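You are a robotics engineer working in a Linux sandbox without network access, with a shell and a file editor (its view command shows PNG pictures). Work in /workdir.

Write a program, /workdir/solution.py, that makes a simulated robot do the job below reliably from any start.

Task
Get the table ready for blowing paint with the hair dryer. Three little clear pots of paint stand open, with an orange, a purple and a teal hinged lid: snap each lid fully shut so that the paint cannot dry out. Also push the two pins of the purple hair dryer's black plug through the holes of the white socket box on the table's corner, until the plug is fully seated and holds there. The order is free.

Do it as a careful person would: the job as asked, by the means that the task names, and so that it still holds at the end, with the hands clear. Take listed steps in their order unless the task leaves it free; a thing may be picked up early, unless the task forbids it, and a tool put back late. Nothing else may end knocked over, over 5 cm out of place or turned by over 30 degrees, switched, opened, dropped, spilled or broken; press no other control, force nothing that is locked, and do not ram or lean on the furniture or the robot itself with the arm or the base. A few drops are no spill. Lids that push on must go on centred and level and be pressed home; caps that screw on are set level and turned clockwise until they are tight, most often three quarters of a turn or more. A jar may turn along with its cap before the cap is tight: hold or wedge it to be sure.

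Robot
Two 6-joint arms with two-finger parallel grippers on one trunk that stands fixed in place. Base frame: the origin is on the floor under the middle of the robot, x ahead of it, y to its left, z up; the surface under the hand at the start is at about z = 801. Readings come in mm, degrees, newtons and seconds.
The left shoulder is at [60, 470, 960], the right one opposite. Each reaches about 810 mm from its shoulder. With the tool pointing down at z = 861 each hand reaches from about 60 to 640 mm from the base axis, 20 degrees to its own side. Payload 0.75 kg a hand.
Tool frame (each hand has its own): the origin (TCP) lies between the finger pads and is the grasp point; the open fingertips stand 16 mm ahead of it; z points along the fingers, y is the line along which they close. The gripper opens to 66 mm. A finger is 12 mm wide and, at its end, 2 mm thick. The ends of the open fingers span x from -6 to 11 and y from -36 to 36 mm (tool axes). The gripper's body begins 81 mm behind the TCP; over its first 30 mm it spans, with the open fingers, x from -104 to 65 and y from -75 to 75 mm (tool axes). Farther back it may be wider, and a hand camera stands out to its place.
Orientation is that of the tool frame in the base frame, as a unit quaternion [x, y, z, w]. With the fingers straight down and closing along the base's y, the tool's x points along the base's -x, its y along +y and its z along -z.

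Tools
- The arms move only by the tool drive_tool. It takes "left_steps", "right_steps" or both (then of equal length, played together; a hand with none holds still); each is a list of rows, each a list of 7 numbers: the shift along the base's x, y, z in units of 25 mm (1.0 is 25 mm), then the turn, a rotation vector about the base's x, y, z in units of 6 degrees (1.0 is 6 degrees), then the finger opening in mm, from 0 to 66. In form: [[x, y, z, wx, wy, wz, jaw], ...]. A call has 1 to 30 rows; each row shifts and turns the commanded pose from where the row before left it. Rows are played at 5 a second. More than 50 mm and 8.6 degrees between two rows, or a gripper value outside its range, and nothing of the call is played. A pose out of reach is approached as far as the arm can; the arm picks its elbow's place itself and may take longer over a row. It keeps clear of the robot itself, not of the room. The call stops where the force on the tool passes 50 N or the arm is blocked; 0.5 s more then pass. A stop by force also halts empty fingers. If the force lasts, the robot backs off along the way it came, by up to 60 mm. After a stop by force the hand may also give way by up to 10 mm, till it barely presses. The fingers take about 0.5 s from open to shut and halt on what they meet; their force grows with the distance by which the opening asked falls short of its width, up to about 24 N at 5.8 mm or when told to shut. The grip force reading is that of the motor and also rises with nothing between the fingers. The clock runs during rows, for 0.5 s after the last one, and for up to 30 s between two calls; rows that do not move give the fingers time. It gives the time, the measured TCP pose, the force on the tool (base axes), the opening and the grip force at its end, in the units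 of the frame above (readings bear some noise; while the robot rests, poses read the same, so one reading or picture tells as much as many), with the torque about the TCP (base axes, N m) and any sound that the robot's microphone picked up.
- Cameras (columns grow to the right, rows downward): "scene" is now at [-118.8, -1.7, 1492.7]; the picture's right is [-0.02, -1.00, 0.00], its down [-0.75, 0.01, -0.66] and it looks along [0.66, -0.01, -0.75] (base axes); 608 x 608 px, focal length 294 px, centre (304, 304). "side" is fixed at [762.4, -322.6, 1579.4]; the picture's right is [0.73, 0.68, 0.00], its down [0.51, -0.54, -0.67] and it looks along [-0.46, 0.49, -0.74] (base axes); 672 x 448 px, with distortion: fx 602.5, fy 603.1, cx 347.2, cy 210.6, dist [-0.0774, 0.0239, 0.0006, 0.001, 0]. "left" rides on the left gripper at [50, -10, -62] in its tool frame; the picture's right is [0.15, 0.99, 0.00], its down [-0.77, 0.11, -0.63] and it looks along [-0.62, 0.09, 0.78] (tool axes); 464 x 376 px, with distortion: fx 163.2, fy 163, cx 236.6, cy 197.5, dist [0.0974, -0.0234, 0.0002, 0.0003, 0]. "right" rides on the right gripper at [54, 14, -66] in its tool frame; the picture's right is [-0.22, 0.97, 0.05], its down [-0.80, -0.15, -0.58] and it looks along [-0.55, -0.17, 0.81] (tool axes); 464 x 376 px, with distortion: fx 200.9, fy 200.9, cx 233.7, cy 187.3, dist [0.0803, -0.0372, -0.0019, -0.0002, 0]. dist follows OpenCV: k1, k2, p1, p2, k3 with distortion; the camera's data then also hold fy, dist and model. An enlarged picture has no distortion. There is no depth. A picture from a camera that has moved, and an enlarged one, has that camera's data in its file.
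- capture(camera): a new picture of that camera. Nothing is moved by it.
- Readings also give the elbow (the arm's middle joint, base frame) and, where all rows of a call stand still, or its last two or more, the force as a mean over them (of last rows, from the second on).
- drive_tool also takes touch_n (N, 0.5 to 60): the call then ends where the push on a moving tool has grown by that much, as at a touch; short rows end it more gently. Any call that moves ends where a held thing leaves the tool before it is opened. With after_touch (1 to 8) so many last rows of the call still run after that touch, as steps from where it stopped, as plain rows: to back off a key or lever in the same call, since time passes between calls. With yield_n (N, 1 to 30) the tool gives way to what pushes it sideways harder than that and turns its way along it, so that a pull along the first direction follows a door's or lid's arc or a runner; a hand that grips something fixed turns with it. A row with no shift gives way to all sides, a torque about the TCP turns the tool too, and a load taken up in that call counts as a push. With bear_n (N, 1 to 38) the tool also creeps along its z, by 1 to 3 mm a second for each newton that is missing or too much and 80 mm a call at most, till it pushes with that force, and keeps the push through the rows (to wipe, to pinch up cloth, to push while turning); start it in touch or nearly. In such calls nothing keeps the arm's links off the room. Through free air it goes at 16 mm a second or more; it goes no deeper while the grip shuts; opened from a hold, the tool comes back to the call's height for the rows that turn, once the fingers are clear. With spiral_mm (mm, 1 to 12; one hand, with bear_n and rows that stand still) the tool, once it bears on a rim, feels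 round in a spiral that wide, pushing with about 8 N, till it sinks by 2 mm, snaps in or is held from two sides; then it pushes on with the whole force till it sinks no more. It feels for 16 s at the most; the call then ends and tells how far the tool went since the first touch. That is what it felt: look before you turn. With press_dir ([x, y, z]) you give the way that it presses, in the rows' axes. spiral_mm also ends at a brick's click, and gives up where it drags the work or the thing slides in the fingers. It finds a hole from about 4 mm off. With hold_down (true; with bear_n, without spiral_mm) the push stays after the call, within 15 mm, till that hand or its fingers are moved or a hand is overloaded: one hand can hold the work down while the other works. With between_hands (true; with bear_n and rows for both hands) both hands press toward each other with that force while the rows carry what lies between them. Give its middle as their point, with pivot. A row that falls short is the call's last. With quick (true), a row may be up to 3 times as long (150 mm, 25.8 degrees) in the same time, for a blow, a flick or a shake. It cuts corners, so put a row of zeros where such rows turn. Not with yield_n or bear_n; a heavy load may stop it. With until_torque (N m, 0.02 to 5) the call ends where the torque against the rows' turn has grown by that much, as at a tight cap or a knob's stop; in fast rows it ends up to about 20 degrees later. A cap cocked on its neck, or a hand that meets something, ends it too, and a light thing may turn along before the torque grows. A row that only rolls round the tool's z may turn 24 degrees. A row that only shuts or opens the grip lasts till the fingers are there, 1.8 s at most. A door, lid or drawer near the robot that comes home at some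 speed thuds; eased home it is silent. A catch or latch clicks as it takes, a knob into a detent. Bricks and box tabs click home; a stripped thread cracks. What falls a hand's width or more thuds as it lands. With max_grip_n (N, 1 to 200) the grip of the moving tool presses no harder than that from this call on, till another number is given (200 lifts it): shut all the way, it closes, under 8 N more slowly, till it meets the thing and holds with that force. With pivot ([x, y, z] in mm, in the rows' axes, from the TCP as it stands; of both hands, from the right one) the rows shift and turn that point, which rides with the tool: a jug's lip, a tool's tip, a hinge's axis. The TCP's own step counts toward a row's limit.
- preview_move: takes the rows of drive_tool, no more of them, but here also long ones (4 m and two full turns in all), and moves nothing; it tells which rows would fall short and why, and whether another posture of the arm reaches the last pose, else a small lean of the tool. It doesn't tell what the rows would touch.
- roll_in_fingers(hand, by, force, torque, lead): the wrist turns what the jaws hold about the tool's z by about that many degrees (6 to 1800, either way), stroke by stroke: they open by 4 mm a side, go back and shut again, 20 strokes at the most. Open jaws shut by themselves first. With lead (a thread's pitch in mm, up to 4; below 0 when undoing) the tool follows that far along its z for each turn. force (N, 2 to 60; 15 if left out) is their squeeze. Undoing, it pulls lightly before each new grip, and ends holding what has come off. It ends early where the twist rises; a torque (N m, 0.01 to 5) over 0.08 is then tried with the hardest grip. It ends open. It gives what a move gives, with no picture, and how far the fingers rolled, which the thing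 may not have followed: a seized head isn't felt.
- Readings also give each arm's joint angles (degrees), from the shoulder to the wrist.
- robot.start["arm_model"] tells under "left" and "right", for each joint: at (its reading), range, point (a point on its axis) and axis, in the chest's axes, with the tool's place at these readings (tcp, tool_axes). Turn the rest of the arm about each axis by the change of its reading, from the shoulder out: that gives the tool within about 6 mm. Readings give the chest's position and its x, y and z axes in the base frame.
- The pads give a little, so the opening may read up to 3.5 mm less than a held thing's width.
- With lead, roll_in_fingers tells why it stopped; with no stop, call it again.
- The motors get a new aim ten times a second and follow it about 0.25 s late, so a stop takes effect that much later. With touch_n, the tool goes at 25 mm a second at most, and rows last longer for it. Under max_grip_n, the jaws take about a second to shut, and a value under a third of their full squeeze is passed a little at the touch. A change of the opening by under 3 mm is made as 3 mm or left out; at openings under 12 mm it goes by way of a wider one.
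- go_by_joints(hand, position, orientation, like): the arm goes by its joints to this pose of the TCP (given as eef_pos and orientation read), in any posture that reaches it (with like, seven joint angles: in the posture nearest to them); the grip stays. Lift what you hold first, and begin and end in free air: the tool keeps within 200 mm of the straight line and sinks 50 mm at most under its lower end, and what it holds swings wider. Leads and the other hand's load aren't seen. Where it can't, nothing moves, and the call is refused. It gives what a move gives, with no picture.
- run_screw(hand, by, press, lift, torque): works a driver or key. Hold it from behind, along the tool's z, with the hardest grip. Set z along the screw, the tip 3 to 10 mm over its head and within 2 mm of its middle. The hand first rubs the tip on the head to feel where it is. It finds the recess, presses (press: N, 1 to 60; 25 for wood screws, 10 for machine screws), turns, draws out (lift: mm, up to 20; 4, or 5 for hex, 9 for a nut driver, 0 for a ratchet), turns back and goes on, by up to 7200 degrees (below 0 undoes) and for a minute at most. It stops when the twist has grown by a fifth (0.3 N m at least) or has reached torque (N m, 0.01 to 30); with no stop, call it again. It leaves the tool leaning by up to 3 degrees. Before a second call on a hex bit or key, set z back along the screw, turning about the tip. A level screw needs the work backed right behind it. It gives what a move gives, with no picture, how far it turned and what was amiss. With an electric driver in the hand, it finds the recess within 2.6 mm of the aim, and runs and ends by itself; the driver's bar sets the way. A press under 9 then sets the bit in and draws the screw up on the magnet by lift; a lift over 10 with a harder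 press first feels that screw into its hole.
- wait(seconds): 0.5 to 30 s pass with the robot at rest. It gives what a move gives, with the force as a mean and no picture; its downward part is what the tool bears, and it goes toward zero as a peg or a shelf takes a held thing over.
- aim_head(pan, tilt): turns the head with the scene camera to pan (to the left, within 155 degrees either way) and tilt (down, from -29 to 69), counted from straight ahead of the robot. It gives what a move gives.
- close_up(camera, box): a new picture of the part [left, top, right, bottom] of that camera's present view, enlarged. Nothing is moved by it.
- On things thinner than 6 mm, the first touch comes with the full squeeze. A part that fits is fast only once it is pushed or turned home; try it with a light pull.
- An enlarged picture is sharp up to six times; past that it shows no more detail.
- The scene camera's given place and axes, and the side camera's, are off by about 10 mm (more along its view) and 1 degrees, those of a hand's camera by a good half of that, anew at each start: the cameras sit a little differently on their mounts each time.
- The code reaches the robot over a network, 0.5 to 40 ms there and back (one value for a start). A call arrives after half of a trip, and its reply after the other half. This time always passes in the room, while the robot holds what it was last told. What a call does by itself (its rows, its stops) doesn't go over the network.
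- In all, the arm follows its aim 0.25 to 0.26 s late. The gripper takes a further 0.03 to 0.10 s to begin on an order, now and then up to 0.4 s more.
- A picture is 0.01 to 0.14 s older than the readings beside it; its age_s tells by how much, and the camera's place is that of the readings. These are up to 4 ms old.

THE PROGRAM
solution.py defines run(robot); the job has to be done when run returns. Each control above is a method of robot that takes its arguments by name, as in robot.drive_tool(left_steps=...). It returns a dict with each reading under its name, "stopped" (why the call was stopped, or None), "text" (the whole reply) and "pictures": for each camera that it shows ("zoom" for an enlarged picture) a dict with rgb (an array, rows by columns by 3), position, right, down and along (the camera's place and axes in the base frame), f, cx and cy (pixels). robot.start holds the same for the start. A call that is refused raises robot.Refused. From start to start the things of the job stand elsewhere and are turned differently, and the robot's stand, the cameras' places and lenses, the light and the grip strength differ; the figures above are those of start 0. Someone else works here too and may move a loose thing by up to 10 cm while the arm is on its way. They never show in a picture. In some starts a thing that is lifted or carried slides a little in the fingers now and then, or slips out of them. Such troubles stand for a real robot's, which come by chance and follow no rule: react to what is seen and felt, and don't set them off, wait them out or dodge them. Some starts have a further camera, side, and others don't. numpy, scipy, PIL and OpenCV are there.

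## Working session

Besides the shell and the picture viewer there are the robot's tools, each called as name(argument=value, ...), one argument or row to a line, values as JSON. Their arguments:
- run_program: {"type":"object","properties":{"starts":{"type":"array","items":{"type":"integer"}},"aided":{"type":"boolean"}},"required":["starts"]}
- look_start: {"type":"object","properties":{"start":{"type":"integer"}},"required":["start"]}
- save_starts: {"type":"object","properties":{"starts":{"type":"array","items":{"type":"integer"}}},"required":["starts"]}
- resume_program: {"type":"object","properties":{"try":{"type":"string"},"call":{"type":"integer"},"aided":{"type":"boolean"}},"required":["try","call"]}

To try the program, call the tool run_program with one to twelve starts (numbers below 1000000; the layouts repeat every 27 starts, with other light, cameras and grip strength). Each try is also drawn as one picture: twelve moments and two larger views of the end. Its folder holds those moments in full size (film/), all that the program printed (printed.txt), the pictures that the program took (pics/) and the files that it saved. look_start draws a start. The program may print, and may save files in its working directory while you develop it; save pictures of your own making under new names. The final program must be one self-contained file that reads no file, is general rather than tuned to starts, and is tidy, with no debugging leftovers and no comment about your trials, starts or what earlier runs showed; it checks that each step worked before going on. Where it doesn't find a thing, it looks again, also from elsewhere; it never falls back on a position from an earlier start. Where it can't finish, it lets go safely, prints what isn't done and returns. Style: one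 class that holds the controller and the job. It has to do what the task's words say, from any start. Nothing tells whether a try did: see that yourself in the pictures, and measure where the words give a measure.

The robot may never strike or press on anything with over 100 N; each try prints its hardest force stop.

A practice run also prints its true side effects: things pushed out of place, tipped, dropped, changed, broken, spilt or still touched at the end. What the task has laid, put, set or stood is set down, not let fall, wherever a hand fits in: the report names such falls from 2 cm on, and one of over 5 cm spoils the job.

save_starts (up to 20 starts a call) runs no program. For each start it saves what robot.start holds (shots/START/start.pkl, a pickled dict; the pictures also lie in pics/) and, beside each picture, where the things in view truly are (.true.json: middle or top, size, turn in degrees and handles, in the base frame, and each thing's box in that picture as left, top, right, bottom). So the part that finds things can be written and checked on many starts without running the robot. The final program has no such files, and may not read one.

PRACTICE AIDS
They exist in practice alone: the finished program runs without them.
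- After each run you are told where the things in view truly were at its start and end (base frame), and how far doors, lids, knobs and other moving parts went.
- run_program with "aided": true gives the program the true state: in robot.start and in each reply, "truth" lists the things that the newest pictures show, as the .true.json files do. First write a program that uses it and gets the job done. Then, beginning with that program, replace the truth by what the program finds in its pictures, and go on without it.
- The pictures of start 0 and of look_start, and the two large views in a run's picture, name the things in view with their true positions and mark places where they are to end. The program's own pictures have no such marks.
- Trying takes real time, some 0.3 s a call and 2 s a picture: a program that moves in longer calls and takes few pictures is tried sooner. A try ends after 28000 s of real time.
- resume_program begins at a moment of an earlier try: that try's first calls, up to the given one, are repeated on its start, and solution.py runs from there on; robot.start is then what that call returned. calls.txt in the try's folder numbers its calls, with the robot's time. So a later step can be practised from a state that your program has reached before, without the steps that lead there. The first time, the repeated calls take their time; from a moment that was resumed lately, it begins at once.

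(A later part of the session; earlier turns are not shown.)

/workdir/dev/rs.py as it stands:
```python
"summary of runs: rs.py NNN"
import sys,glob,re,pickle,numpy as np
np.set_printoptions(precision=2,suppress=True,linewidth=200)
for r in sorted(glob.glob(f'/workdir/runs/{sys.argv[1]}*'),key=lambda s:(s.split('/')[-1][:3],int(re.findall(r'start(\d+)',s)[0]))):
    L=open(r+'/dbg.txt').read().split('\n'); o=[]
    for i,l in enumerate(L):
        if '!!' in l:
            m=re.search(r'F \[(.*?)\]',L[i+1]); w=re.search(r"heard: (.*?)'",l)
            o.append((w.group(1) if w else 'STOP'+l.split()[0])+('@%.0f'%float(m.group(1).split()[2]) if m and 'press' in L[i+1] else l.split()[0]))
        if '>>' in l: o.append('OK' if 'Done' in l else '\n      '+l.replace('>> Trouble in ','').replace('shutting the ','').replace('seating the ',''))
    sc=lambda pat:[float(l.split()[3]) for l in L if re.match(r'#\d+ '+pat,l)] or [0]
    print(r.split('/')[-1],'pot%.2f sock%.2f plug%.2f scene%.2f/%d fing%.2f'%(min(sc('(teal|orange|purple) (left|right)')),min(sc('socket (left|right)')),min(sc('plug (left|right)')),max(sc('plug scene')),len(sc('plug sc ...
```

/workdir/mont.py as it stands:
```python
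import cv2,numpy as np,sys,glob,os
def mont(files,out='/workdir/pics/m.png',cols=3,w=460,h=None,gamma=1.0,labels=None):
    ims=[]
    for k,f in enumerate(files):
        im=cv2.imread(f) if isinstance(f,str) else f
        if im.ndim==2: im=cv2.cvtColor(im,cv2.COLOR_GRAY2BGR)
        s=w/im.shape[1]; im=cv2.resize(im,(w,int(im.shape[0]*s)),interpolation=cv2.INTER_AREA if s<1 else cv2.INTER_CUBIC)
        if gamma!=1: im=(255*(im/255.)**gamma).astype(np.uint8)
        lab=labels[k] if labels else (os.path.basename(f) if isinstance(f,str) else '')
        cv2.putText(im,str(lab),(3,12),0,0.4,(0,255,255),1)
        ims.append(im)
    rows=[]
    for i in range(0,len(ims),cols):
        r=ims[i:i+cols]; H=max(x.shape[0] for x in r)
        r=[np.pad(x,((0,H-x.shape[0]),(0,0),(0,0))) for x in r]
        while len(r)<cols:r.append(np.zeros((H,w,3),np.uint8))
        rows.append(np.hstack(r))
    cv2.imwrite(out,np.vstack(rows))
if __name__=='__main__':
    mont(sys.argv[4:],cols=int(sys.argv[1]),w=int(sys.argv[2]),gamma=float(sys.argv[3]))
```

run_program(
  starts=[0,11,12,13,14,15,16,17,18,8],
  aided=true,
)

```text
start 0: the program ran to its end; ended at 198 s after 138 calls; force stops 0; side effects: none; picture: runs/018_start0/film.png
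truly, at the start (base frame, mm): orange pot lid middle [407.0, 120.0, 870.0], turned to 100.0 degrees (shut 0.0, open 130.0); purple pot lid middle [471.0, 275.0, 870.0], turned to 100.0 degrees (shut 0.0, open 130.0); teal pot lid middle [366.0, 228.0, 869.0], turned to 108.6 degrees (shut 0.0, open 130.0); hair dryer plug middle [459.0, -65.0, 822.0], turned 103.0 degrees; table socket middle [379.0, -171.0, 835.0], turned 96.0 degrees; timer dial middle [344.0, 104.0, 849.0], turned to 0.0 degrees (shut 0.0, open 355.0); kitchen timer middle [344.0, 104.0, 818.0], turned 132.0 degrees; bottle cap middle [358.0, 508.0, 949.0], turned 51.0 degrees; teal-lidded pot middle [392.0, 255.0, 821.0], turned 135.0 degrees; orange-lidded pot middle [437.0, 134.0, 821.0], turned 115.0 degrees; red paint bottle middle [358.0, 508.0, 877.0], turned 51.0 degrees; purple-lidded pot middle [504.0, 273.0, 821.0], turned 86.0 degrees; bottle cap middle [336.0, 597.0, 949.0], turned 128.0 degrees; hair dryer middle [610.0, 84.0, 824.0], turned 104.0 degrees; yellow paint bottle middle [336.0, 597.0, 877.0], turned 128.0 degrees; bottle cap middle [374.0, 667.0, 949.0], turned 74.0 degrees
truly, at the end (base frame, mm): orange pot lid middle [438.0, 134.0, 843.0], turned to -0.0 degrees (shut 0.0, open 130.0); purple pot lid middle [505.0, 273.0, 843.0], turned to -0.0 degrees (shut 0.0, open 130.0); teal pot lid middle [392.0, 256.0, 843.0], turned to -0.0 degrees (shut 0.0, open 130.0); hair dryer plug middle [379.0, -171.0, 848.0], turned 96.0 degrees; table socket middle [379.0, -171.0, 835.0], turned 96.0 degrees; bottle cap middle [358.0, 508.0, 949.0], turned 51.0 degrees; bottle cap middle [336.0, 597.0, 949.0], turned 128.0 degrees; bottle cap middle [374.0, 667.0, 949.0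], turned 74.0 degrees; red paint bottle middle [358.0, 508.0, 877.0], turned 51.0 degrees; yellow paint bottle middle [336.0, 597.0, 877.0], turned 128.0 degrees; blue paint bottle middle [374.0, 667.0, 877.0], turned 74.0 degrees; bottle cap middle [287.0, 772.0, 949.0], turned 92.0 degrees; purple-lidded pot middle [503.0, 273.0, 821.0], turned 86.0 degrees; teal-lidded pot middle [391.0, 255.0, 821.0], turned 135.0 degrees; green paint bottle middle [287.0, 772.0, 877.0], turned 92.0 degrees; pouring medium pump middle [789.0, 456.0, 1000.0], slid to -0.0 (shut 0.0, open 18.0)
truly, parts that move: orange pot lid turns from 0 (shut) to 130 (open) degrees: 100 at the start, -0 to 100 on the way, -0 at the end; purple pot lid turns from 0 (shut) to 130 (open) degrees: 100 at the start, -0 to 100 on the way, -0 at the end; teal pot lid turns from 0 (shut) to 130 (open) degrees: 108.6 at the start, -0 to 108.6 on the way, -0 at the end; timer dial turns from 0 (shut) to 355 (open) degrees: 0 at the start, 0 to 0 on the way, 0 at the end; hair dryer switch slides from 0 (shut) to 16 (open) mm: -0 at the start, -0 to -0 on the way, -0 at the end; pouring medium pump slides from 0 (shut) to 18 (open) mm: -0 at the start, -0 to -0 on the way, -0 at the end

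start 11: the program ran to its end; ended at 207 s after 151 calls; force stops 0; side effects: none; picture: runs/018_start11/film.png
truly, at the start (base frame, mm): orange pot lid middle [513.0, 118.0, 862.0], turned to 100.0 degrees (shut 0.0, open 130.0); purple pot lid middle [585.0, 138.0, 862.0], turned to 100.0 degrees (shut 0.0, open 130.0); teal pot lid middle [493.0, 204.0, 862.0], turned to 100.0 degrees (shut 0.0, open 130.0); hair dryer plug middle [338.0, -59.0, 814.0], turned 139.0 degrees; table socket middle [366.0, -220.0, 827.0], turned 87.0 degrees; bottle cap middle [450.0, 414.0, 941.0], turned 55.0 degrees; red paint bottle middle [450.0, 414.0, 869.0], turned 55.0 degrees; timer dial middle [403.0, 92.0, 840.0], turned to 0.0 degrees (shut 0.0, open 355.0); kitchen timer middle [403.0, 92.0, 810.0], turned 136.0 degrees; bottle cap middle [405.0, 555.0, 941.0], turned 93.0 degrees; teal-lidded pot middle [526.0, 208.0, 813.0], turned 97.0 degrees; orange-lidded pot middle [542.0, 134.0, 813.0], turned 118.0 degrees; yellow paint bottle middle [405.0, 555.0, 869.0], turned 93.0 degrees; hair dryer middle [634.0, -5.0, 816.0], turned 95.0 degrees; hair dryer cord middle [581.0, -131.0, 797.0]; purple-lidded pot middle [611.0, 159.0, 813.0], turned 129.0 degrees
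truly, at the end (base frame, mm): orange pot lid middle [546.0, 134.0, 835.0], turned to -0.0 degrees (shut 0.0, open 130.0); purple pot lid middle [611.0, 161.0, 835.0], turned to -0.0 degrees (shut 0.0, open 130.0); teal pot lid middle [527.0, 208.0, 835.0], turned to -0.0 degrees (shut 0.0, open 130.0); hair dryer plug middle [366.0, -220.0, 840.0], turned 87.0 degrees; table socket middle [366.0, -220.0, 827.0], turned 87.0 degrees; bottle cap middle [405.0, 555.0, 941.0], turned 93.0 degrees; bottle cap middle [450.0, 414.0, 941.0], turned 55.0 degrees; bottle cap middle [421.0, 693.0, 941.0], turned 85.0 degrees; bottle cap middle [499.0, 669.0, 941.0], turned 31.0 degrees; yellow paint bottle middle [405.0, 555.0, 869.0], turned 93.0 degrees; red paint bottle middle [450.0, 414.0, 869.0], turned 55.0 degrees; green paint bottle middle [421.0, 693.0, 869.0], turned 85.0 degrees; blue paint bottle middle [499.0, 669.0, 869.0], turned 31.0 degrees; bottle cap middle [482.0, 783.0, 941.0], turned 67.0 degrees; black paint bottle middle [482.0, 783.0, 869.0], turned 67.0 degrees; bottle cap middle [412.0, 900.0, 941.0], turned 106.0 degrees
truly, parts that move: orange pot lid turns from 0 (shut) to 130 (open) degrees: 100 at the start, -0 to 100 on the way, -0 at the end; purple pot lid turns from 0 (shut) to 130 (open) degrees: 100 at the start, -0 to 100 on the way, -0 at the end; teal pot lid turns from 0 (shut) to 130 (open) degrees: 100 at the start, -0 to 100 on the way, -0 at the end; timer dial turns from 0 (shut) to 355 (open) degrees: 0 at the start, 0 to 0 on the way, 0 at the end; hair dryer switch slides from 0 (shut) to 16 (open) mm: -0 at the start, -0 to -0 on the way, -0 at the end

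start 12: the program ran to its end; ended at 206 s after 150 calls; force stops 0; side effects: none; picture: runs/018_start12/film.png
truly, at the start (base frame, mm): orange pot lid middle [467.0, 133.0, 872.0], turned to 109.0 degrees (shut 0.0, open 130.0); purple pot lid middle [513.0, 214.0, 873.0], turned to 90.6 degrees (shut 0.0, open 130.0); teal pot lid middle [367.0, 253.0, 873.0], turned to 100.0 degrees (shut 0.0, open 130.0); hair dryer plug middle [487.0, -230.0, 825.0], turned 145.0 degrees; table socket middle [361.0, -222.0, 838.0], turned 88.0 degrees; teal-lidded pot middle [384.0, 225.0, 824.0], turned 32.0 degrees; timer dial middle [396.0, 74.0, 852.0], turned to 0.0 degrees (shut 0.0, open 355.0); bottle cap middle [444.0, 438.0, 952.0], turned 77.0 degrees; kitchen timer middle [396.0, 74.0, 821.0], turned 88.0 degrees; pouring medium pump middle [572.0, 392.0, 1003.0], slid to -0.0 (shut 0.0, open 18.0); orange-lidded pot middle [503.0, 125.0, 824.0], turned 79.0 degrees; purple-lidded pot middle [541.0, 207.0, 824.0], turned 77.0 degrees; red paint bottle middle [444.0, 438.0, 880.0], turned 77.0 degrees; bottle cap middle [396.0, 510.0, 952.0], turned 128.0 degrees; pouring medium bottle middle [592.0, 394.0, 891.0], turned -84.0 degrees; yellow paint bottle middle [396.0, 510.0, 880.0], turned 128.0 degrees
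truly, at the end (base frame, mm): orange pot lid middle [505.0, 124.0, 846.0], turned to -0.0 degrees (shut 0.0, open 130.0); purple pot lid middle [542.0, 207.0, 846.0], turned to -0.0 degrees (shut 0.0, open 130.0); teal pot lid middle [385.0, 223.0, 846.0], turned to -0.0 degrees (shut 0.0, open 130.0); hair dryer plug middle [361.0, -222.0, 851.0], turned 88.0 degrees; table socket middle [361.0, -222.0, 838.0], turned 88.0 degrees; bottle cap middle [396.0, 510.0, 952.0], turned 128.0 degrees; bottle cap middle [444.0, 438.0, 952.0], turned 77.0 degrees; pouring medium pump middle [572.0, 392.0, 1003.0], slid to -0.0 (shut 0.0, open 18.0); bottle cap middle [461.0, 647.0, 952.0], turned 97.0 degrees; yellow paint bottle middle [396.0, 510.0, 880.0], turned 128.0 degrees; bottle cap middle [392.0, 701.0, 952.0], turned 68.0 degrees; red paint bottle middle [444.0, 438.0, 880.0], turned 77.0 degrees; blue paint bottle middle [461.0, 647.0, 880.0], turned 97.0 degrees; bottle cap middle [464.0, 774.0, 952.0], turned 92.0 degrees; pouring medium bottle middle [592.0, 394.0, 891.0], turned -84.0 degrees; green paint bottle middle [392.0, 701.0, 880.0], turned 68.0 degrees
truly, parts that move: orange pot lid turns from 0 (shut) to 130 (open) degrees: 109 at the start, -0 to 109 on the way, -0 at the end; purple pot lid turns from 0 (shut) to 130 (open) degrees: 90.6 at the start, -0 to 90.6 on the way, -0 at the end; teal pot lid turns from 0 (shut) to 130 (open) degrees: 100 at the start, -0 to 100 on the way, -0 at the end; timer dial turns from 0 (shut) to 355 (open) degrees: 0 at the start, 0 to 0 on the way, 0 at the end; pouring medium pump slides from 0 (shut) to 18 (open) mm: -0 at the start, -0 to -0 on the way, -0 at the end; hair dryer switch slides from 0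 (shut) to 16 (open) mm: -0 at the start, -0 to -0 on the way, -0 at the end

start 13: the program ran to its end; ended at 201 s after 145 calls; force stops 0; side effects: none; picture: runs/018_start13/film.png
truly, at the start (base frame, mm): orange pot lid middle [471.0, 121.0, 864.0], turned to 94.0 degrees (shut 0.0, open 130.0); purple pot lid middle [538.0, 152.0, 863.0], turned to 104.9 degrees (shut 0.0, open 130.0); teal pot lid middle [396.0, 172.0, 864.0], turned to 100.0 degrees (shut 0.0, open 130.0); hair dryer plug middle [379.0, -123.0, 816.0], turned 71.0 degrees; table socket middle [382.0, -236.0, 828.0], turned 92.0 degrees; bottle cap middle [407.0, 392.0, 943.0], turned 73.0 degrees; red paint bottle middle [407.0, 392.0, 871.0], turned 73.0 degrees; pouring medium pump middle [566.0, 358.0, 994.0], slid to -0.0 (shut 0.0, open 18.0); teal-lidded pot middle [429.0, 179.0, 815.0], turned 103.0 degrees; timer dial middle [406.0, 72.0, 842.0], turned to 0.0 degrees (shut 0.0, open 355.0); kitchen timer middle [406.0, 72.0, 812.0], turned 97.0 degrees; orange-lidded pot middle [500.0, 129.0, 815.0], turned 106.0 degrees; bottle cap middle [362.0, 542.0, 943.0], turned 99.0 degrees; pouring medium bottle middle [582.0, 369.0, 881.0], turned -56.0 degrees; purple-lidded pot middle [566.0, 173.0, 815.0], turned 127.0 degrees; yellow paint bottle middle [362.0, 542.0, 871.0], turned 99.0 degrees
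truly, at the end (base frame, mm): orange pot lid middle [501.0, 129.0, 836.0], turned to -0.0 degrees (shut 0.0, open 130.0); purple pot lid middle [568.0, 174.0, 836.0], turned to -0.0 degrees (shut 0.0, open 130.0); teal pot lid middle [430.0, 179.0, 836.0], turned to -0.0 degrees (shut 0.0, open 130.0); hair dryer plug middle [382.0, -236.0, 842.0], turned 92.0 degrees; table socket middle [382.0, -236.0, 828.0], turned 92.0 degrees; bottle cap middle [362.0, 542.0, 943.0], turned 99.0 degrees; bottle cap middle [442.0, 606.0, 943.0], turned 44.0 degrees; bottle cap middle [407.0, 392.0, 943.0], turned 73.0 degrees; pouring medium pump middle [566.0, 358.0, 994.0], slid to -0.0 (shut 0.0, open 18.0); bottle cap middle [385.0, 694.0, 943.0], turned 31.0 degrees; yellow paint bottle middle [362.0, 542.0, 871.0], turned 99.0 degrees; blue paint bottle middle [442.0, 606.0, 871.0], turned 44.0 degrees; red paint bottle middle [407.0, 392.0, 871.0], turned 73.0 degrees; bottle cap middle [398.0, 773.0, 943.0], turned 63.0 degrees; green paint bottle middle [385.0, 694.0, 871.0], turned 31.0 degrees; pouring medium bottle middle [582.0, 369.0, 881.0], turned -56.0 degrees
truly, parts that move: orange pot lid turns from 0 (shut) to 130 (open) degrees: 94 at the start, -0 to 94 on the way, -0 at the end; purple pot lid turns from 0 (shut) to 130 (open) degrees: 104.9 at the start, 0 to 104.9 on the way, -0 at the end; teal pot lid turns from 0 (shut) to 130 (open) degrees: 100 at the start, -0 to 100 on the way, -0 at the end; pouring medium pump slides from 0 (shut) to 18 (open) mm: -0 at the start, -0 to -0 on the way, -0 at the end; timer dial turns from 0 (shut) to 355 (open) degrees: 0 at the start, 0 to 0 on the way, 0 at the end; hair dryer switch slides from 0 (shut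) to 16 (open) mm: -0 at the start, -0 to -0 on the way, -0 at the end

start 14: the program ran to its end; ended at 254 s after 172 calls; force stops 0; side effects: none; picture: runs/018_start14/film.png
truly, at the start (base frame, mm): orange pot lid middle [421.0, 104.0, 877.0], turned to 100.0 degrees (shut 0.0, open 130.0); purple pot lid middle [491.0, 181.0, 877.0], turned to 104.1 degrees (shut 0.0, open 130.0); teal pot lid middle [426.0, 242.0, 878.0], turned to 89.9 degrees (shut 0.0, open 130.0); hair dryer plug middle [364.0, -86.0, 830.0], turned 17.0 degrees; table socket middle [368.0, -221.0, 842.0], turned 92.0 degrees; timer dial middle [371.0, 54.0, 856.0], turned to 0.0 degrees (shut 0.0, open 355.0); bottle cap middle [344.0, 394.0, 957.0], turned 67.0 degrees; kitchen timer middle [371.0, 54.0, 825.0], turned 44.0 degrees; red paint bottle middle [344.0, 394.0, 885.0], turned 67.0 degrees; teal-lidded pot middle [454.0, 243.0, 828.0], turned 92.0 degrees; orange-lidded pot middle [454.0, 98.0, 828.0], turned 80.0 degrees; purple-lidded pot middle [525.0, 179.0, 828.0], turned 86.0 degrees; hair dryer middle [615.0, 19.0, 832.0], turned 100.0 degrees; bottle cap middle [390.0, 545.0, 957.0], turned 121.0 degrees; hair dryer switch middle [642.0, -30.0, 857.0], slid to -0.0 (shut 0.0, open 16.0); hair dryer cord middle [595.0, -165.0, 819.0]
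truly, at the end (base frame, mm): orange pot lid middle [457.0, 97.0, 850.0], turned to -0.0 degrees (shut 0.0, open 130.0); purple pot lid middle [527.0, 178.0, 850.0], turned to -0.0 degrees (shut 0.0, open 130.0); teal pot lid middle [455.0, 242.0, 850.0], turned to -0.0 degrees (shut 0.0, open 130.0); hair dryer plug middle [364.0, -86.0, 830.0], turned 17.0 degrees; table socket middle [368.0, -221.0, 842.0], turned 92.0 degrees; bottle cap middle [390.0, 545.0, 957.0], turned 121.0 degrees; bottle cap middle [344.0, 394.0, 957.0], turned 67.0 degrees; bottle cap middle [407.0, 623.0, 957.0], turned 62.0 degrees; yellow paint bottle middle [390.0, 545.0, 885.0], turned 121.0 degrees; red paint bottle middle [344.0, 394.0, 885.0], turned 67.0 degrees; blue paint bottle middle [407.0, 623.0, 885.0], turned 62.0 degrees; green paint bottle middle [354.0, 725.0, 885.0], turned 90.0 degrees; teal-lidded pot middle [454.0, 242.0, 828.0], turned 92.0 degrees
truly, parts that move: orange pot lid turns from 0 (shut) to 130 (open) degrees: 100 at the start, -0 to 100 on the way, -0 at the end; purple pot lid turns from 0 (shut) to 130 (open) degrees: 104.1 at the start, -0 to 104.1 on the way, -0 at the end; teal pot lid turns from 0 (shut) to 130 (open) degrees: 89.9 at the start, -0 to 89.9 on the way, -0 at the end; timer dial turns from 0 (shut) to 355 (open) degrees: 0 at the start, 0 to 0 on the way, 0 at the end; hair dryer switch slides from 0 (shut) to 16 (open) mm: -0 at the start, -0 to -0 on the way, -0 at the end
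NOT DONE: seating the plug.

start 15: the program ran to its end; ended at 462 s after 339 calls; force stops 1, the hardest at 50 N; side effects: none; picture: runs/018_start15/film.png
truly, at the start (base frame, mm): orange pot lid middle [452.0, 3.0, 866.0], turned to 92.4 degrees (shut 0.0, open 130.0); purple pot lid middle [617.0, 196.0, 866.0], turned to 90.8 degrees (shut 0.0, open 130.0); teal pot lid middle [434.0, 210.0, 865.0], turned to 100.0 degrees (shut 0.0, open 130.0); hair dryer plug middle [528.0, -250.0, 818.0], turned -163.0 degrees; table socket middle [379.0, -251.0, 830.0], turned 89.0 degrees; timer dial middle [403.0, 83.0, 844.0], turned to 0.0 degrees (shut 0.0, open 355.0); bottle cap middle [371.0, 405.0, 945.0], turned 99.0 degrees; kitchen timer middle [403.0, 83.0, 814.0], turned 93.0 degrees; orange-lidded pot middle [470.0, 27.0, 817.0], turned 144.0 degrees; teal-lidded pot middle [456.0, 235.0, 817.0], turned 138.0 degrees; red paint bottle middle [371.0, 405.0, 873.0], turned 99.0 degrees; hair dryer middle [638.0, -24.0, 820.0], turned 97.0 degrees; bottle cap middle [414.0, 508.0, 945.0], turned 109.0 degrees; hair dryer cord middle [610.0, -222.0, 800.0]; hair dryer switch middle [663.0, -75.0, 845.0], slid to -0.0 (shut 0.0, open 16.0); yellow paint bottle middle [414.0, 508.0, 873.0], turned 109.0 degrees
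truly, at the end (base frame, mm): orange pot lid middle [470.0, 27.0, 845.0], turned to 13.7 degrees (shut 0.0, open 130.0); purple pot lid middle [640.0, 206.0, 838.0], turned to -0.0 degrees (shut 0.0, open 130.0); teal pot lid middle [457.0, 236.0, 838.0], turned to -0.0 degrees (shut 0.0, open 130.0); hair dryer plug middle [379.0, -251.0, 844.0], turned 89.0 degrees; table socket middle [379.0, -251.0, 830.0], turned 89.0 degrees; bottle cap middle [414.0, 508.0, 945.0], turned 109.0 degrees; bottle cap middle [403.0, 592.0, 945.0], turned 120.0 degrees; bottle cap middle [371.0, 405.0, 945.0], turned 99.0 degrees; bottle cap middle [402.0, 686.0, 945.0], turned 34.0 degrees; yellow paint bottle middle [414.0, 508.0, 873.0], turned 109.0 degrees; blue paint bottle middle [403.0, 592.0, 873.0], turned 120.0 degrees; red paint bottle middle [371.0, 405.0, 873.0], turned 99.0 degrees; green paint bottle middle [402.0, 686.0, 873.0], turned 34.0 degrees; black paint bottle middle [373.0, 815.0, 873.0], turned 126.0 degrees; teal-lidded pot middle [456.0, 235.0, 817.0], turned 138.0 degrees
truly, parts that move: orange pot lid turns from 0 (shut) to 130 (open) degrees: 92.4 at the start, 13.7 to 92.4 on the way, 13.7 at the end; purple pot lid turns from 0 (shut) to 130 (open) degrees: 90.8 at the start, -0 to 90.8 on the way, -0 at the end; teal pot lid turns from 0 (shut) to 130 (open) degrees: 100 at the start, -0 to 100 on the way, -0 at the end; timer dial turns from 0 (shut) to 355 (open) degrees: 0 at the start, 0 to 0 on the way, 0 at the end; hair dryer switch slides from 0 (shut) to 16 (open) mm: -0 at the start, -0 to -0 on the way, -0 at the end
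NOT DONE: shutting the orange lid.

start 16: the program ran to its end; ended at 281 s after 202 calls; force stops 3, the hardest at 50 N; side effects: none; picture: runs/018_start16/film.png
truly, at the start (base frame, mm): orange pot lid middle [484.0, 140.0, 875.0], turned to 94.2 degrees (shut 0.0, open 130.0); purple pot lid middle [593.0, 206.0, 873.0], turned to 107.9 degrees (shut 0.0, open 130.0); teal pot lid middle [480.0, 265.0, 874.0], turned to 103.3 degrees (shut 0.0, open 130.0); hair dryer plug middle [458.0, -73.0, 827.0], turned -42.0 degrees; table socket middle [382.0, -256.0, 839.0], turned 88.0 degrees; timer dial middle [435.0, 79.0, 853.0], turned to 0.0 degrees (shut 0.0, open 355.0); kitchen timer middle [435.0, 79.0, 823.0], turned 111.0 degrees; bottle cap middle [397.0, 395.0, 954.0], turned 68.0 degrees; hair dryer middle [647.0, -35.0, 829.0], turned 96.0 degrees; orange-lidded pot middle [512.0, 131.0, 826.0], turned 73.0 degrees; red paint bottle middle [397.0, 395.0, 882.0], turned 68.0 degrees; hair dryer switch middle [670.0, -87.0, 854.0], slid to -0.0 (shut 0.0, open 16.0); bottle cap middle [443.0, 478.0, 954.0], turned 97.0 degrees; teal-lidded pot middle [502.0, 239.0, 826.0], turned 41.0 degrees; pouring medium pump middle [611.0, 358.0, 1005.0], slid to -0.0 (shut 0.0, open 18.0); purple-lidded pot middle [627.0, 190.0, 826.0], turned 64.0 degrees
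truly, at the end (base frame, mm): orange pot lid middle [504.0, 132.0, 847.0], turned to -0.0 degrees (shut 0.0, open 130.0); purple pot lid middle [615.0, 191.0, 847.0], turned to -0.0 degrees (shut 0.0, open 130.0); teal pot lid middle [504.0, 238.0, 847.0], turned to -0.0 degrees (shut 0.0, open 130.0); hair dryer plug middle [382.0, -256.0, 853.0], turned 88.0 degrees; table socket middle [382.0, -256.0, 839.0], turned 88.0 degrees; bottle cap middle [443.0, 478.0, 954.0], turned 97.0 degrees; bottle cap middle [397.0, 395.0, 954.0], turned 68.0 degrees; bottle cap middle [469.0, 582.0, 954.0], turned 90.0 degrees; bottle cap middle [397.0, 681.0, 954.0], turned 57.0 degrees; yellow paint bottle middle [443.0, 478.0, 882.0], turned 97.0 degrees; red paint bottle middle [397.0, 395.0, 882.0], turned 68.0 degrees; blue paint bottle middle [469.0, 582.0, 882.0], turned 90.0 degrees; pouring medium pump middle [611.0, 358.0, 1005.0], slid to -0.0 (shut 0.0, open 18.0); green paint bottle middle [397.0, 681.0, 882.0], turned 57.0 degrees; pouring medium bottle middle [598.0, 373.0, 892.0], turned 41.0 degrees; bottle cap middle [456.0, 812.0, 954.0], turned 72.0 degrees
truly, parts that move: orange pot lid turns from 0 (shut) to 130 (open) degrees: 94.2 at the start, -0 to 94.2 on the way, -0 at the end; purple pot lid turns from 0 (shut) to 130 (open) degrees: 107.9 at the start, -0 to 107.9 on the way, -0 at the end; teal pot lid turns from 0 (shut) to 130 (open) degrees: 103.3 at the start, -0 to 103.3 on the way, -0 at the end; timer dial turns from 0 (shut) to 355 (open) degrees: 0 at the start, 0 to 0 on the way, 0 at the end; hair dryer switch slides from 0 (shut) to 16 (open) mm: -0 at the start, -0 to -0 on the way, -0 at the end; pouring medium pump slides from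 0 (shut) to 18 (open) mm: -0 at the start, -0 to -0 on the way, -0 at the end

start 17: the program ran to its end; ended at 412 s after 320 calls; force stops 7, the hardest at 68 N; side effects: none; picture: runs/018_start17/film.png
truly, at the start (base frame, mm): orange pot lid middle [485.0, 160.0, 877.0], turned to 100.0 degrees (shut 0.0, open 130.0); purple pot lid middle [529.0, 302.0, 877.0], turned to 100.0 degrees (shut 0.0, open 130.0); teal pot lid middle [373.0, 287.0, 875.0], turned to 110.2 degrees (shut 0.0, open 130.0); hair dryer plug middle [570.0, -134.0, 829.0], turned -53.0 degrees; table socket middle [386.0, -193.0, 842.0], turned 95.0 degrees; timer dial middle [411.0, 76.0, 855.0], turned to 0.0 degrees (shut 0.0, open 355.0); kitchen timer middle [411.0, 76.0, 825.0], turned 128.0 degrees; bottle cap middle [389.0, 475.0, 956.0], turned 63.0 degrees; bottle cap middle [357.0, 560.0, 956.0], turned 98.0 degrees; red paint bottle middle [389.0, 475.0, 884.0], turned 63.0 degrees; teal-lidded pot middle [405.0, 307.0, 828.0], turned 122.0 degrees; hair dryer middle [621.0, 60.0, 831.0], turned 103.0 degrees; orange-lidded pot middle [504.0, 188.0, 828.0], turned 145.0 degrees; yellow paint bottle middle [357.0, 560.0, 884.0], turned 98.0 degrees; hair dryer switch middle [650.0, 12.0, 856.0], slid to -0.0 (shut 0.0, open 16.0); purple-lidded pot middle [560.0, 290.0, 828.0], turned 69.0 degrees
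truly, at the end (base frame, mm): orange pot lid middle [505.0, 189.0, 850.0], turned to -0.0 degrees (shut 0.0, open 130.0); purple pot lid middle [561.0, 289.0, 850.0], turned to -0.0 degrees (shut 0.0, open 130.0); teal pot lid middle [406.0, 308.0, 850.0], turned to -0.0 degrees (shut 0.0, open 130.0); hair dryer plug middle [386.0, -193.0, 861.0], turned 95.0 degrees; table socket middle [386.0, -193.0, 842.0], turned 95.0 degrees; bottle cap middle [389.0, 475.0, 956.0], turned 63.0 degrees; bottle cap middle [357.0, 560.0, 956.0], turned 98.0 degrees; bottle cap middle [367.0, 680.0, 956.0], turned 101.0 degrees; red paint bottle middle [389.0, 475.0, 884.0], turned 63.0 degrees; yellow paint bottle middle [357.0, 560.0, 884.0], turned 98.0 degrees; bottle cap middle [284.0, 719.0, 956.0], turned 38.0 degrees; blue paint bottle middle [367.0, 680.0, 884.0], turned 101.0 degrees; pouring medium pump middle [684.0, 400.0, 1007.0], slid to -0.0 (shut 0.0, open 18.0); green paint bottle middle [284.0, 719.0, 884.0], turned 38.0 degrees; teal-lidded pot middle [404.0, 307.0, 828.0], turned 122.0 degrees; bottle cap middle [344.0, 843.0, 956.0], turned 77.0 degrees
truly, parts that move: orange pot lid turns from 0 (shut) to 130 (open) degrees: 100 at the start, -0 to 100 on the way, -0 at the end; purple pot lid turns from 0 (shut) to 130 (open) degrees: 100 at the start, -0 to 100 on the way, -0 at the end; teal pot lid turns from 0 (shut) to 130 (open) degrees: 110.2 at the start, -0 to 110.2 on the way, -0 at the end; timer dial turns from 0 (shut) to 355 (open) degrees: 0 at the start, 0 to 0 on the way, 0 at the end; hair dryer switch slides from 0 (shut) to 16 (open) mm: -0 at the start, -0 to -0 on the way, -0 at the end; pouring medium pump slides from 0 (shut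) to 18 (open) mm: -0 at the start, -0 to -0 on the way, -0 at the end
NOT DONE: seating the plug.

start 18: the program ran to its end; ended at 235 s after 170 calls; force stops 0; side effects: none; picture: runs/018_start18/film.png
truly, at the start (base frame, mm): orange pot lid middle [417.0, 170.0, 878.0], turned to 97.1 degrees (shut 0.0, open 130.0); purple pot lid middle [552.0, 283.0, 877.0], turned to 105.1 degrees (shut 0.0, open 130.0); teal pot lid middle [322.0, 256.0, 878.0], turned to 100.0 degrees (shut 0.0, open 130.0); hair dryer plug middle [456.0, -114.0, 830.0], turned 152.0 degrees; table socket middle [370.0, -178.0, 843.0], turned 95.0 degrees; bottle cap middle [347.0, 467.0, 957.0], turned 54.0 degrees; timer dial middle [376.0, 84.0, 856.0], turned to 0.0 degrees (shut 0.0, open 355.0); red paint bottle middle [347.0, 467.0, 885.0], turned 54.0 degrees; kitchen timer middle [376.0, 84.0, 826.0], turned 142.0 degrees; bottle cap middle [339.0, 581.0, 957.0], turned 146.0 degrees; pouring medium pump middle [531.0, 517.0, 1008.0], slid to -0.0 (shut 0.0, open 18.0); teal-lidded pot middle [349.0, 237.0, 829.0], turned 55.0 degrees; hair dryer middle [603.0, 76.0, 832.0], turned 103.0 degrees; yellow paint bottle middle [339.0, 581.0, 885.0], turned 146.0 degrees; hair dryer cord middle [584.0, -74.0, 813.0]; pouring medium bottle middle [517.0, 503.0, 896.0], turned 133.0 degrees
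truly, at the end (base frame, mm): orange pot lid middle [441.0, 192.0, 851.0], turned to -0.0 degrees (shut 0.0, open 130.0); purple pot lid middle [583.0, 264.0, 851.0], turned to -0.0 degrees (shut 0.0, open 130.0); teal pot lid middle [350.0, 236.0, 851.0], turned to -0.0 degrees (shut 0.0, open 130.0); hair dryer plug middle [370.0, -178.0, 856.0], turned 95.0 degrees; table socket middle [370.0, -178.0, 843.0], turned 95.0 degrees; pouring medium pump middle [531.0, 517.0, 1008.0], slid to -0.0 (shut 0.0, open 18.0); bottle cap middle [347.0, 467.0, 957.0], turned 54.0 degrees; bottle cap middle [339.0, 581.0, 957.0], turned 146.0 degrees; bottle cap middle [282.0, 648.0, 957.0], turned 118.0 degrees; red paint bottle middle [347.0, 467.0, 885.0], turned 54.0 degrees; pouring medium bottle middle [517.0, 503.0, 896.0], turned 133.0 degrees; yellow paint bottle middle [339.0, 581.0, 885.0], turned 146.0 degrees; bottle cap middle [283.0, 744.0, 957.0], turned 61.0 degrees; blue paint bottle middle [282.0, 648.0, 885.0], turned 118.0 degrees; bottle cap middle [330.0, 815.0, 957.0], turned 164.0 degrees; green paint bottle middle [283.0, 744.0, 885.0], turned 61.0 degrees
truly, parts that move: orange pot lid turns from 0 (shut) to 130 (open) degrees: 97.1 at the start, -0 to 97.1 on the way, -0 at the end; purple pot lid turns from 0 (shut) to 130 (open) degrees: 105.1 at the start, -0 to 105.1 on the way, -0 at the end; teal pot lid turns from 0 (shut) to 130 (open) degrees: 100 at the start, -0 to 100 on the way, -0 at the end; timer dial turns from 0 (shut) to 355 (open) degrees: 0 at the start, 0 to 0 on the way, 0 at the end; pouring medium pump slides from 0 (shut) to 18 (open) mm: -0 at the start, -0 to -0 on the way, -0 at the end; hair dryer switch slides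 from 0 (shut) to 16 (open) mm: -0 at the start, -0 to -0 on the way, -0 at the end

start 8: the program ran to its end; ended at 308 s after 242 calls; force stops 0; side effects: none; picture: runs/018_start8/film.png
truly, at the start (base frame, mm): orange pot lid middle [424.0, 85.0, 859.0], turned to 104.7 degrees (shut 0.0, open 130.0); purple pot lid middle [620.0, 146.0, 860.0], turned to 93.0 degrees (shut 0.0, open 130.0); teal pot lid middle [419.0, 170.0, 858.0], turned to 108.7 degrees (shut 0.0, open 130.0); hair dryer plug middle [457.0, -142.0, 812.0], turned 135.0 degrees; table socket middle [387.0, -284.0, 825.0], turned 88.0 degrees; bottle cap middle [419.0, 337.0, 939.0], turned 30.0 degrees; bottle cap middle [414.0, 420.0, 939.0], turned 128.0 degrees; red paint bottle middle [419.0, 337.0, 867.0], turned 30.0 degrees; timer dial middle [416.0, 0.0, 838.0], turned to 0.0 degrees (shut 0.0, open 355.0); kitchen timer middle [416.0, 0.0, 808.0], turned 75.0 degrees; teal-lidded pot middle [454.0, 181.0, 811.0], turned 108.0 degrees; yellow paint bottle middle [414.0, 420.0, 867.0], turned 128.0 degrees; pouring medium pump middle [597.0, 393.0, 990.0], slid to -0.0 (shut 0.0, open 18.0); orange-lidded pot middle [459.0, 78.0, 811.0], turned 79.0 degrees; hair dryer middle [651.0, -62.0, 814.0], turned 96.0 degrees; bottle cap middle [490.0, 519.0, 939.0], turned 80.0 degrees
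truly, at the end (base frame, mm): orange pot lid middle [459.0, 78.0, 833.0], turned to -0.0 degrees (shut 0.0, open 130.0); purple pot lid middle [643.0, 166.0, 833.0], turned to -0.0 degrees (shut 0.0, open 130.0); teal pot lid middle [455.0, 181.0, 833.0], turned to -0.0 degrees (shut 0.0, open 130.0); hair dryer plug middle [387.0, -284.0, 838.0], turned 88.0 degrees; table socket middle [387.0, -284.0, 825.0], turned 88.0 degrees; bottle cap middle [490.0, 519.0, 939.0], turned 80.0 degrees; bottle cap middle [414.0, 420.0, 939.0], turned 128.0 degrees; bottle cap middle [414.0, 673.0, 939.0], turned 39.0 degrees; bottle cap middle [419.0, 337.0, 939.0], turned 30.0 degrees; pouring medium pump middle [597.0, 393.0, 990.0], slid to -0.0 (shut 0.0, open 18.0); bottle cap middle [489.0, 707.0, 939.0], turned 138.0 degrees; blue paint bottle middle [490.0, 519.0, 867.0], turned 80.0 degrees; yellow paint bottle middle [414.0, 420.0, 867.0], turned 128.0 degrees; green paint bottle middle [414.0, 673.0, 867.0], turned 39.0 degrees; red paint bottle middle [419.0, 337.0, 867.0], turned 30.0 degrees; black paint bottle middle [489.0, 707.0, 867.0], turned 138.0 degrees
truly, parts that move: orange pot lid turns from 0 (shut) to 130 (open) degrees: 104.7 at the start, -0 to 104.7 on the way, -0 at the end; purple pot lid turns from 0 (shut) to 130 (open) degrees: 93 at the start, -0 to 93 on the way, -0 at the end; teal pot lid turns from 0 (shut) to 130 (open) degrees: 108.7 at the start, -0 to 108.7 on the way, -0 at the end; timer dial turns from 0 (shut) to 355 (open) degrees: 0 at the start, 0 to 0 on the way, 0 at the end; pouring medium pump slides from 0 (shut) to 18 (open) mm: -0 at the start, -0 to -0 on the way, -0 at the end; hair dryer switch slides from 0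 (shut) to 16 (open) mm: -0 at the start, -0 to -0 on the way, -0 at the end
```

```bash
cd /workdir && python dev/rs.py 018
```

```text
018_start0 pot0.69 sock0.64 plug0.72 scene0.60/1 fing0.66 ins [7.8, 15.2, 16.4, 20.5, 20.9] click@20 OK click@19 OK click@18 OK snap#116 OK
018_start8 pot0.74 sock0.62 plug0.72 scene0.64/2 fing0.68 ins [2.9, -9.8, 3.4, -8.6, 3.4, -10.5, 4.4, -7.6, 8.5, 15.2, 16.4, 21.3, 21.4] click@18 OK click@19 OK click@15 OK 
      #176 plug: the pins did not find the holes. snap#221 OK
018_start11 pot0.70 sock0.73 plug0.76 scene0.76/1 fing0.67 ins [7.9, 15.2, 17.1, 20.8, 20.5] click@18 OK click@19 OK click@12 OK snap#129 OK
018_start12 pot0.67 sock0.66 plug0.73 scene0.71/1 fing0.74 ins [7.8, 16.0, 18.4, 21.7, 21.6] click@17 OK click@22 OK click@8 OK snap#128 OK
018_start13 pot0.79 sock0.68 plug0.75 scene0.76/1 fing0.65 ins [8.7, 16.3, 17.5, 22.0, 22.1] click@20 OK click@35 OK click@19 OK snap#123 OK
018_start14 pot0.75 sock0.31 plug0.00 scene0.00/1 fing0.71 ins [] click@18 OK click@21 OK click@15 OK 
      #97 plug: the socket is not seen where it was. 
      #109 plug: the socket is not seen where it was. 
      #120 plug: the socket is not seen where it was. 
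      #131 plug: the socket is not seen where it was. 
      #142 plug: the socket is not seen where it was. 
      #153 plug: the socket is not seen where it was. 
      #164 plug: the socket is not seen where it was. 
      #172 >> NOT DONE: plug.
018_start15 pot0.37 sock0.71 plug0.75 scene0.50/1 fing0.65 ins [10.4, 16.4, 21.0, 21.1, 21.3] click@43 OK 
      #48 orange lid: the pot is not seen where it was. 
      #76 orange lid: the pot is not seen where it was. 
      #106 orange lid: the pot is not seen where it was. 
      #139 orange lid: the pot is not seen where it was. 
      #171 orange lid: the pot is not seen where it was. 
      #202 orange lid: the pot is not seen where it was. 
      #231 orange lid: the pot is not seen where it was. 
      #247 >> NOT DONE: orange lid. STOP#272#272 click#273 OK snap#315 OK
018_start16 pot0.56 sock0.68 plug0.59 scene0.58/1 fing0.66 ins [8.2, 15.3, 17.3, 19.3, 19.0] click@42 OK click@32 OK STOP#104#104 STOP#117#117 STOP#130#130 click#131 OK snap@29 OK
018_start17 pot0.63 sock0.45 plug0.71 scene0.56/1 fing0.67 ins [9.8, 16.8, 18.9, 22.1, 22.3] click@16 OK click@26 OK click@18 OK STOP#153#153 
      #159 plug: the plug is not fully seated. STOP#179#179 
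      #184 plug: the plug is not fully seated. STOP#204#204 
      #209 plug: the plug is not fully seated. STOP#229#229 
      #234 plug: the plug is not fully seated. STOP#254#254 
      #259 plug: the plug is not fully seated. STOP#279#279 
      #285 plug: the plug is not fully seated. STOP#305#305 
      #310 plug: the plug is not fully seated. 
      #320 >> NOT DONE: plug.
018_start18 pot0.51 sock0.69 plug0.69 scene0.76/1 fing0.66 ins [8.9, 16.4, 20.0, 22.6, 22.2] click@34 OK click@44 OK 
      #72 purple lid: the pot is not seen where it was. click@32 OK snap#148 OK
```

```bash
cd /workdir && grep -v follow runs/018_start14/dbg.txt | cut -c1-170 | sed -n '3,8p;20,50p'
```

```text
#6 socket scene 0.09 [400.   62.1 829. ] yaw 21.9 tilt 0.3 [] ERR [ 32.  283.1 -24. ] [  0.3   0.2 -70.1] 0 0.7s
#7 socket scene 0.66 [ 375.9 -219.7  853.4] yaw 91.0 tilt 0.3 [] ERR [7.9 1.3 0.4] [ 0.2  0.2 -1. ] 0 1.1s
#8 orange scene 0.08 [447.8  56.4 851.2] yaw 95.3 tilt 1.1 [1.4] ERR [ -5.6 -42.1   3.2] [  0.6   1.2 105. ] 100.0 1.1s
#9 orange scene 0.43 [484.5  99.  825.4] yaw -163.2 tilt 2.5 [9.6] ERR [ 31.2   0.5 -22.6] [   2.9   -1.8 -153.4] 100.0 2.2s
#10 orange scene 0.82 [463.   93.2 854.9] yaw -11.1 tilt 1.0 [100.8] ERR [ 9.6 -5.2  6.9] [ 1.  -0.  -1.4] 100.0 1.3s
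#11 teal scene 0.73 [473.7 238.8 846.8] yaw 2.1 tilt 0.3 [90.8] ERR [20.  -4.2 -1.2] [ 0.  -0.3 -0.2] 89.9 1.3s
#39 orange left 0.83 [468.1 100.  854.3] yaw -8.0 tilt 2.7 [1.3] ERR [13.7  3.3  6.3] [-0.1  2.7  1.2] -0.0 0.4s
#39 >> Done: shutting the orange lid.
#41 teal left 0.75 [467.1 246.6 856.6] yaw 5.0 tilt 0.9 [93.2] ERR [13.4  3.6  8.6] [0.1 0.9 2.7] 89.9 1.3s
#44 teal left 0.76 [468.5 245.8 856.8] yaw 3.9 tilt 0.2 [91.] ERR [14.8  2.7  8.8] [0.1 0.2 1.7] 89.9 1.0s
#52 teal left 0.82 [468.8 245.3 854.8] yaw 2.8 tilt 0.9 [11.6] ERR [15.1  2.3  6.8] [-0.8  0.4  0.5] 10.5 0.5s
#57    press push 4 miss [-1.3  0.8 -5.7] F [-4.5  1.3  2.5] lean 1  
#58    press push 4 miss [ 0.1 -0.2 -1. ] F [ 5.8 -2.4 11.5] lean 0  
#59    press push 4 miss [ 0.8 -0.3  1.1] F [ 4.3 -1.8 11.2] lean 0  
#60    !! drive_tool None ['heard: click']
#60    press push 13 miss [ 0.1  0.3 -1.2] F [10.2 -5.6 20.6] lean 0  
#61    press push 1 miss [-0.1 -0.3  0.2] F [-11.    5.6   5.5] lean 0  
#65 teal left 0.77 [470.3 245.6 854.4] yaw 3.3 tilt 1.7 [1.1] ERR [16.6  3.5  6.4] [-0.9  1.5  1.1] -0.0 0.5s
#65 >> Done: shutting the teal lid.
#68 purple left 0.81 [541.9 183.8 858.4] yaw -1.6 tilt 1.4 [103.5] ERR [16.2  5.4 10.4] [ 0.2 -1.4  1.8] 104.1 1.1s
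#70 purple left 0.92 [541.3 183.  856.5] yaw -2.0 tilt 1.0 [103.9] ERR [15.6  4.6  8.5] [ 0.4 -0.9  1.5] 104.1 0.4s
#78 purple left 0.79 [541.1 182.3 854.8] yaw -3.1 tilt 1.2 [10.7] ERR [15.5  3.9  6.8] [-0.7  0.9  0.3] 9.9 0.5s
#86    press push 4 miss [-1.9  1.5 -6.2] F [ 4.  -0.9  5.2] lean 1  
#87    press push 4 miss [-0.1  0.6 -1.9] F [14.6 -6.5 12.3] lean 0  
#88    !! drive_tool None ['heard: click']
#88    press push 4 miss [-0.3  0.6 -1.4] F [ 18.9 -11.   15. ] lean 0  
#89    press push 1 miss [-0.1 -0.3  0.1] F [ 20.3 -12.7  13.2] lean 0  
#93 purple left 0.81 [542.1 182.4 854.3] yaw -2.5 tilt 2.0 [1.3] ERR [16.4  4.   6.3] [-0.3  2.   1. ] -0.0 0.4s
#93 >> Done: shutting the purple lid.
#97 socket right 0.35 [ 366.2 -233.3  855.8] yaw 91.7 tilt 3.9 [] ERR [ -1.8 -12.3   2.8] [-2.   3.3 -0.4] 0 0.9s
#97 >> Trouble in seating the plug: the socket is not seen where it was.
#100 socket scene 0.08 [374.6  44.6 859.9] yaw 72.3 tilt 0.7 [] ERR [  6.6 265.6   6.9] [ -0.3   0.7 -19.7] 0 0.6s
#101 socket scene 0.66 [ 376.  -219.8  853.2] yaw 91.1 tilt 0.3 [] ERR [8.  1.2 0.2] [ 0.2  0.1 -0.9] 0 1.0s
#102 orange scene 0.82 [467.   92.7 851.7] yaw -10.3 tilt 3.3 [1.7] ERR [12.7 -4.1  3.7] [ 0.1  3.3 -1.1] -0.0 1.4s
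#103 teal scene 0.74 [472.7 238.1 848.8] yaw 0.6 tilt 1.5 [-1.4] ERR [19.  -4.   0.8] [-1.5 -0.1 -1.7] -0.0 1.4s
#104 purple scene 0.35 [513.3 -70.5 867.2] yaw 100.8 tilt 0.4 [82.5] ERR [ -12.3 -248.9   19.2] [  0.1  -0.4 104.2] -0.0 1.2s
#105 purple scene 0.76 [536.  171.8 854. ] yaw -5.1 tilt 1.5 [1.2] ERR [10.4 -6.6  6. ] [-1.2  1.  -1.7] -0.0 1.0s
```

```bash
cd /workdir && grep -v follow runs/018_start15/dbg.txt | cut -c1-170 | sed -n '14,30p'; grep "purple left" runs/018_start18/dbg.txt | cut -c1-170;  grep "socket right" runs/018_start17/dbg.txt | cut -c1-170 | head -8; python mont.py 3 520 0.8 runs/018_start14/v097_socket.jpg runs/018_start15/v048_orange.jpg runs/018_start15/v076_orange.jpg runs/018_start18/v072_purple.jpg $(ls runs/018_start17/v1[45]*_plug.jpg | tail -2)
```

```text
#29    press push 13 miss [0.4 0.8 0.2] F [ 3.  -1.5 19.3] lean 0  
#30    press push 22 miss [0.8 0.6 0.5] F [ 2.8 -0.3 27. ] lean 0  
#31    press push 30 miss [0.8 0.3 0.7] F [-3.   1.7 34.6] lean 0  
#32    !! drive_tool None ['heard: click']
#32    press push 40 miss [-0.2  1.5 -0.7] F [ 2.5 -2.7 42.6] lean 0  
#33    press push 1 miss [ 0.5 -0.7  0.7] F [-3.8  1.8  9.8] lean 0  
#36 teal left 0.81 [454.3 236.5 836.9] yaw 47.9 tilt 2.5 [0.6] ERR [-1.6  1.7  0.9] [-0.6  2.4  0. ] -0.0 0.5s
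#36 >> Done: shutting the teal lid.
#39 orange left 0.82 [471.1  28.4 839.2] yaw 54.5 tilt 1.5 [93.] ERR [1.5 1.7 3.2] [-0.4 -1.5  0.1] 92.4 1.3s
#41 orange left 0.77 [467.6  28.9 836.9] yaw 55.1 tilt 0.9 [93.9] ERR [-2.   2.2  0.9] [-0.9 -0.   0.8] 92.4 0.5s
#48 orange left 0.38 [467.6  28.6 835.2] yaw 53.7 tilt 0.5 [14.9] ERR [-2.1  2.  -0.8] [-0.2  0.4 -0.2] 13.7 1.0s
#48 >> Trouble in shutting the orange lid: the pot is not seen where it was.
#51 socket scene 0.08 [409.7 103.5 852.3] yaw 48.7 tilt 0.8 [] ERR [ 30.7 354.5  11.3] [ -0.4   0.7 -40.3] 0 0.6s
#52 socket scene 0.66 [ 387.4 -227.8  833.7] yaw 89.7 tilt 0.6 [] ERR [ 8.4 23.2 -7.3] [0.5 0.4 0.7] 0 1.1s
#53 orange scene 0.22 [474.9  47.7 828.8] yaw 18.4 tilt 1.5 [125.8] ERR [ 5.2 21.1 -7.2] [  1.4   0.7 -35.5] 13.7 1.3s
#54 orange scene 0.29 [444.4  45.7 874.3] yaw 6.2 tilt 2.2 [131.9] ERR [-25.3  19.1  38.3] [  2.1  -1.  -47.7] 13.7 1.6s
#55 orange scene 0.25 [453.9 206.8 833.7] yaw 5.7 tilt 0.8 [116.8] ERR [-15.8 180.2  -2.3] [  0.8  -0.  -48.2] 13.7 1.3s
#70 purple left 0.51 [593.3 274.9 837.6] yaw -36.7 tilt 5.2 [116.5] ERR [ 11.5   9.9 -11.4] [ 0.6  5.2 -5.1] 105.1 1.9s
#72 purple left 0.75 [576.8 278.1 851.7] yaw -31.4 tilt 0.8 [105.4] ERR [-4.9 13.   2.7] [ 0.5 -0.6  0.1] 105.1 1.3s
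#82 purple left 0.54 [586.8 275.3 842.7] yaw -34.7 tilt 3.2 [112.6] ERR [ 5.  10.2 -6.3] [ 0.4  3.1 -3.2] 105.1 1.8s
#85 purple left 0.72 [576.9 277.7 852.6] yaw -31.4 tilt 0.9 [105.1] ERR [-4.9 12.7  3.6] [ 0.4 -0.8  0.1] 105.1 0.9s
#92 purple left 0.77 [576.5 277.  851.2] yaw -32.2 tilt 1.9 [13.5] ERR [-5.1 12.1  2.2] [ 1.2  1.4 -0.2] 12.4 0.5s
#108 purple left 0.80 [577.7 276.4 850.5] yaw -32.3 tilt 2.5 [1.9] ERR [-3.  11.6  1.5] [ 0.9  2.4 -0.3] -0.0 0.5s
#96 socket right 0.81 [ 385.5 -205.7  855.3] yaw 93.1 tilt 3.8 [] ERR [ -0.5 -12.7   2.3] [-2.8  2.7 -1.9] 0 0.5s
#98 socket right 0.87 [ 399.6 -190.   860.1] yaw 93.0 tilt 0.9 [] ERR [13.6  3.   7.1] [-0.2 -0.9 -2. ] 0 0.4s
#124 socket right 0.57 [ 397.7 -191.6  856.5] yaw 94.0 tilt 1.9 [] ERR [11.7  1.4  3.5] [-1.7 -0.9 -1. ] 0 0.8s
#130 socket right 0.45 [ 398.  -190.8  856.4] yaw 93.8 tilt 1.6 [] ERR [12.   2.2  3.4] [-1.3 -1.  -1.1] 0 0.8s
#143 socket right 0.73 [ 397.6 -190.2  858. ] yaw 93.7 tilt 0.2 [] ERR [11.6  2.8  5. ] [-0.1 -0.1 -1.3] 0 0.9s
#158 socket right 0.70 [ 397.6 -189.4  857.8] yaw 94.2 tilt 0.3 [] ERR [11.6  3.6  4.8] [-0.2 -0.2 -0.8] 0 0.8s
#171 socket right 0.72 [ 397.3 -189.3  857.2] yaw 93.9 tilt 0.1 [] ERR [11.3  3.7  4.2] [-0.  -0.1 -1.1] 0 0.9s
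#183 socket right 0.72 [ 397.1 -189.5  856.7] yaw 94.1 tilt 0.1 [] ERR [11.1  3.5  3.7] [-0.1  0.1 -0.9] 0 0.8s
```

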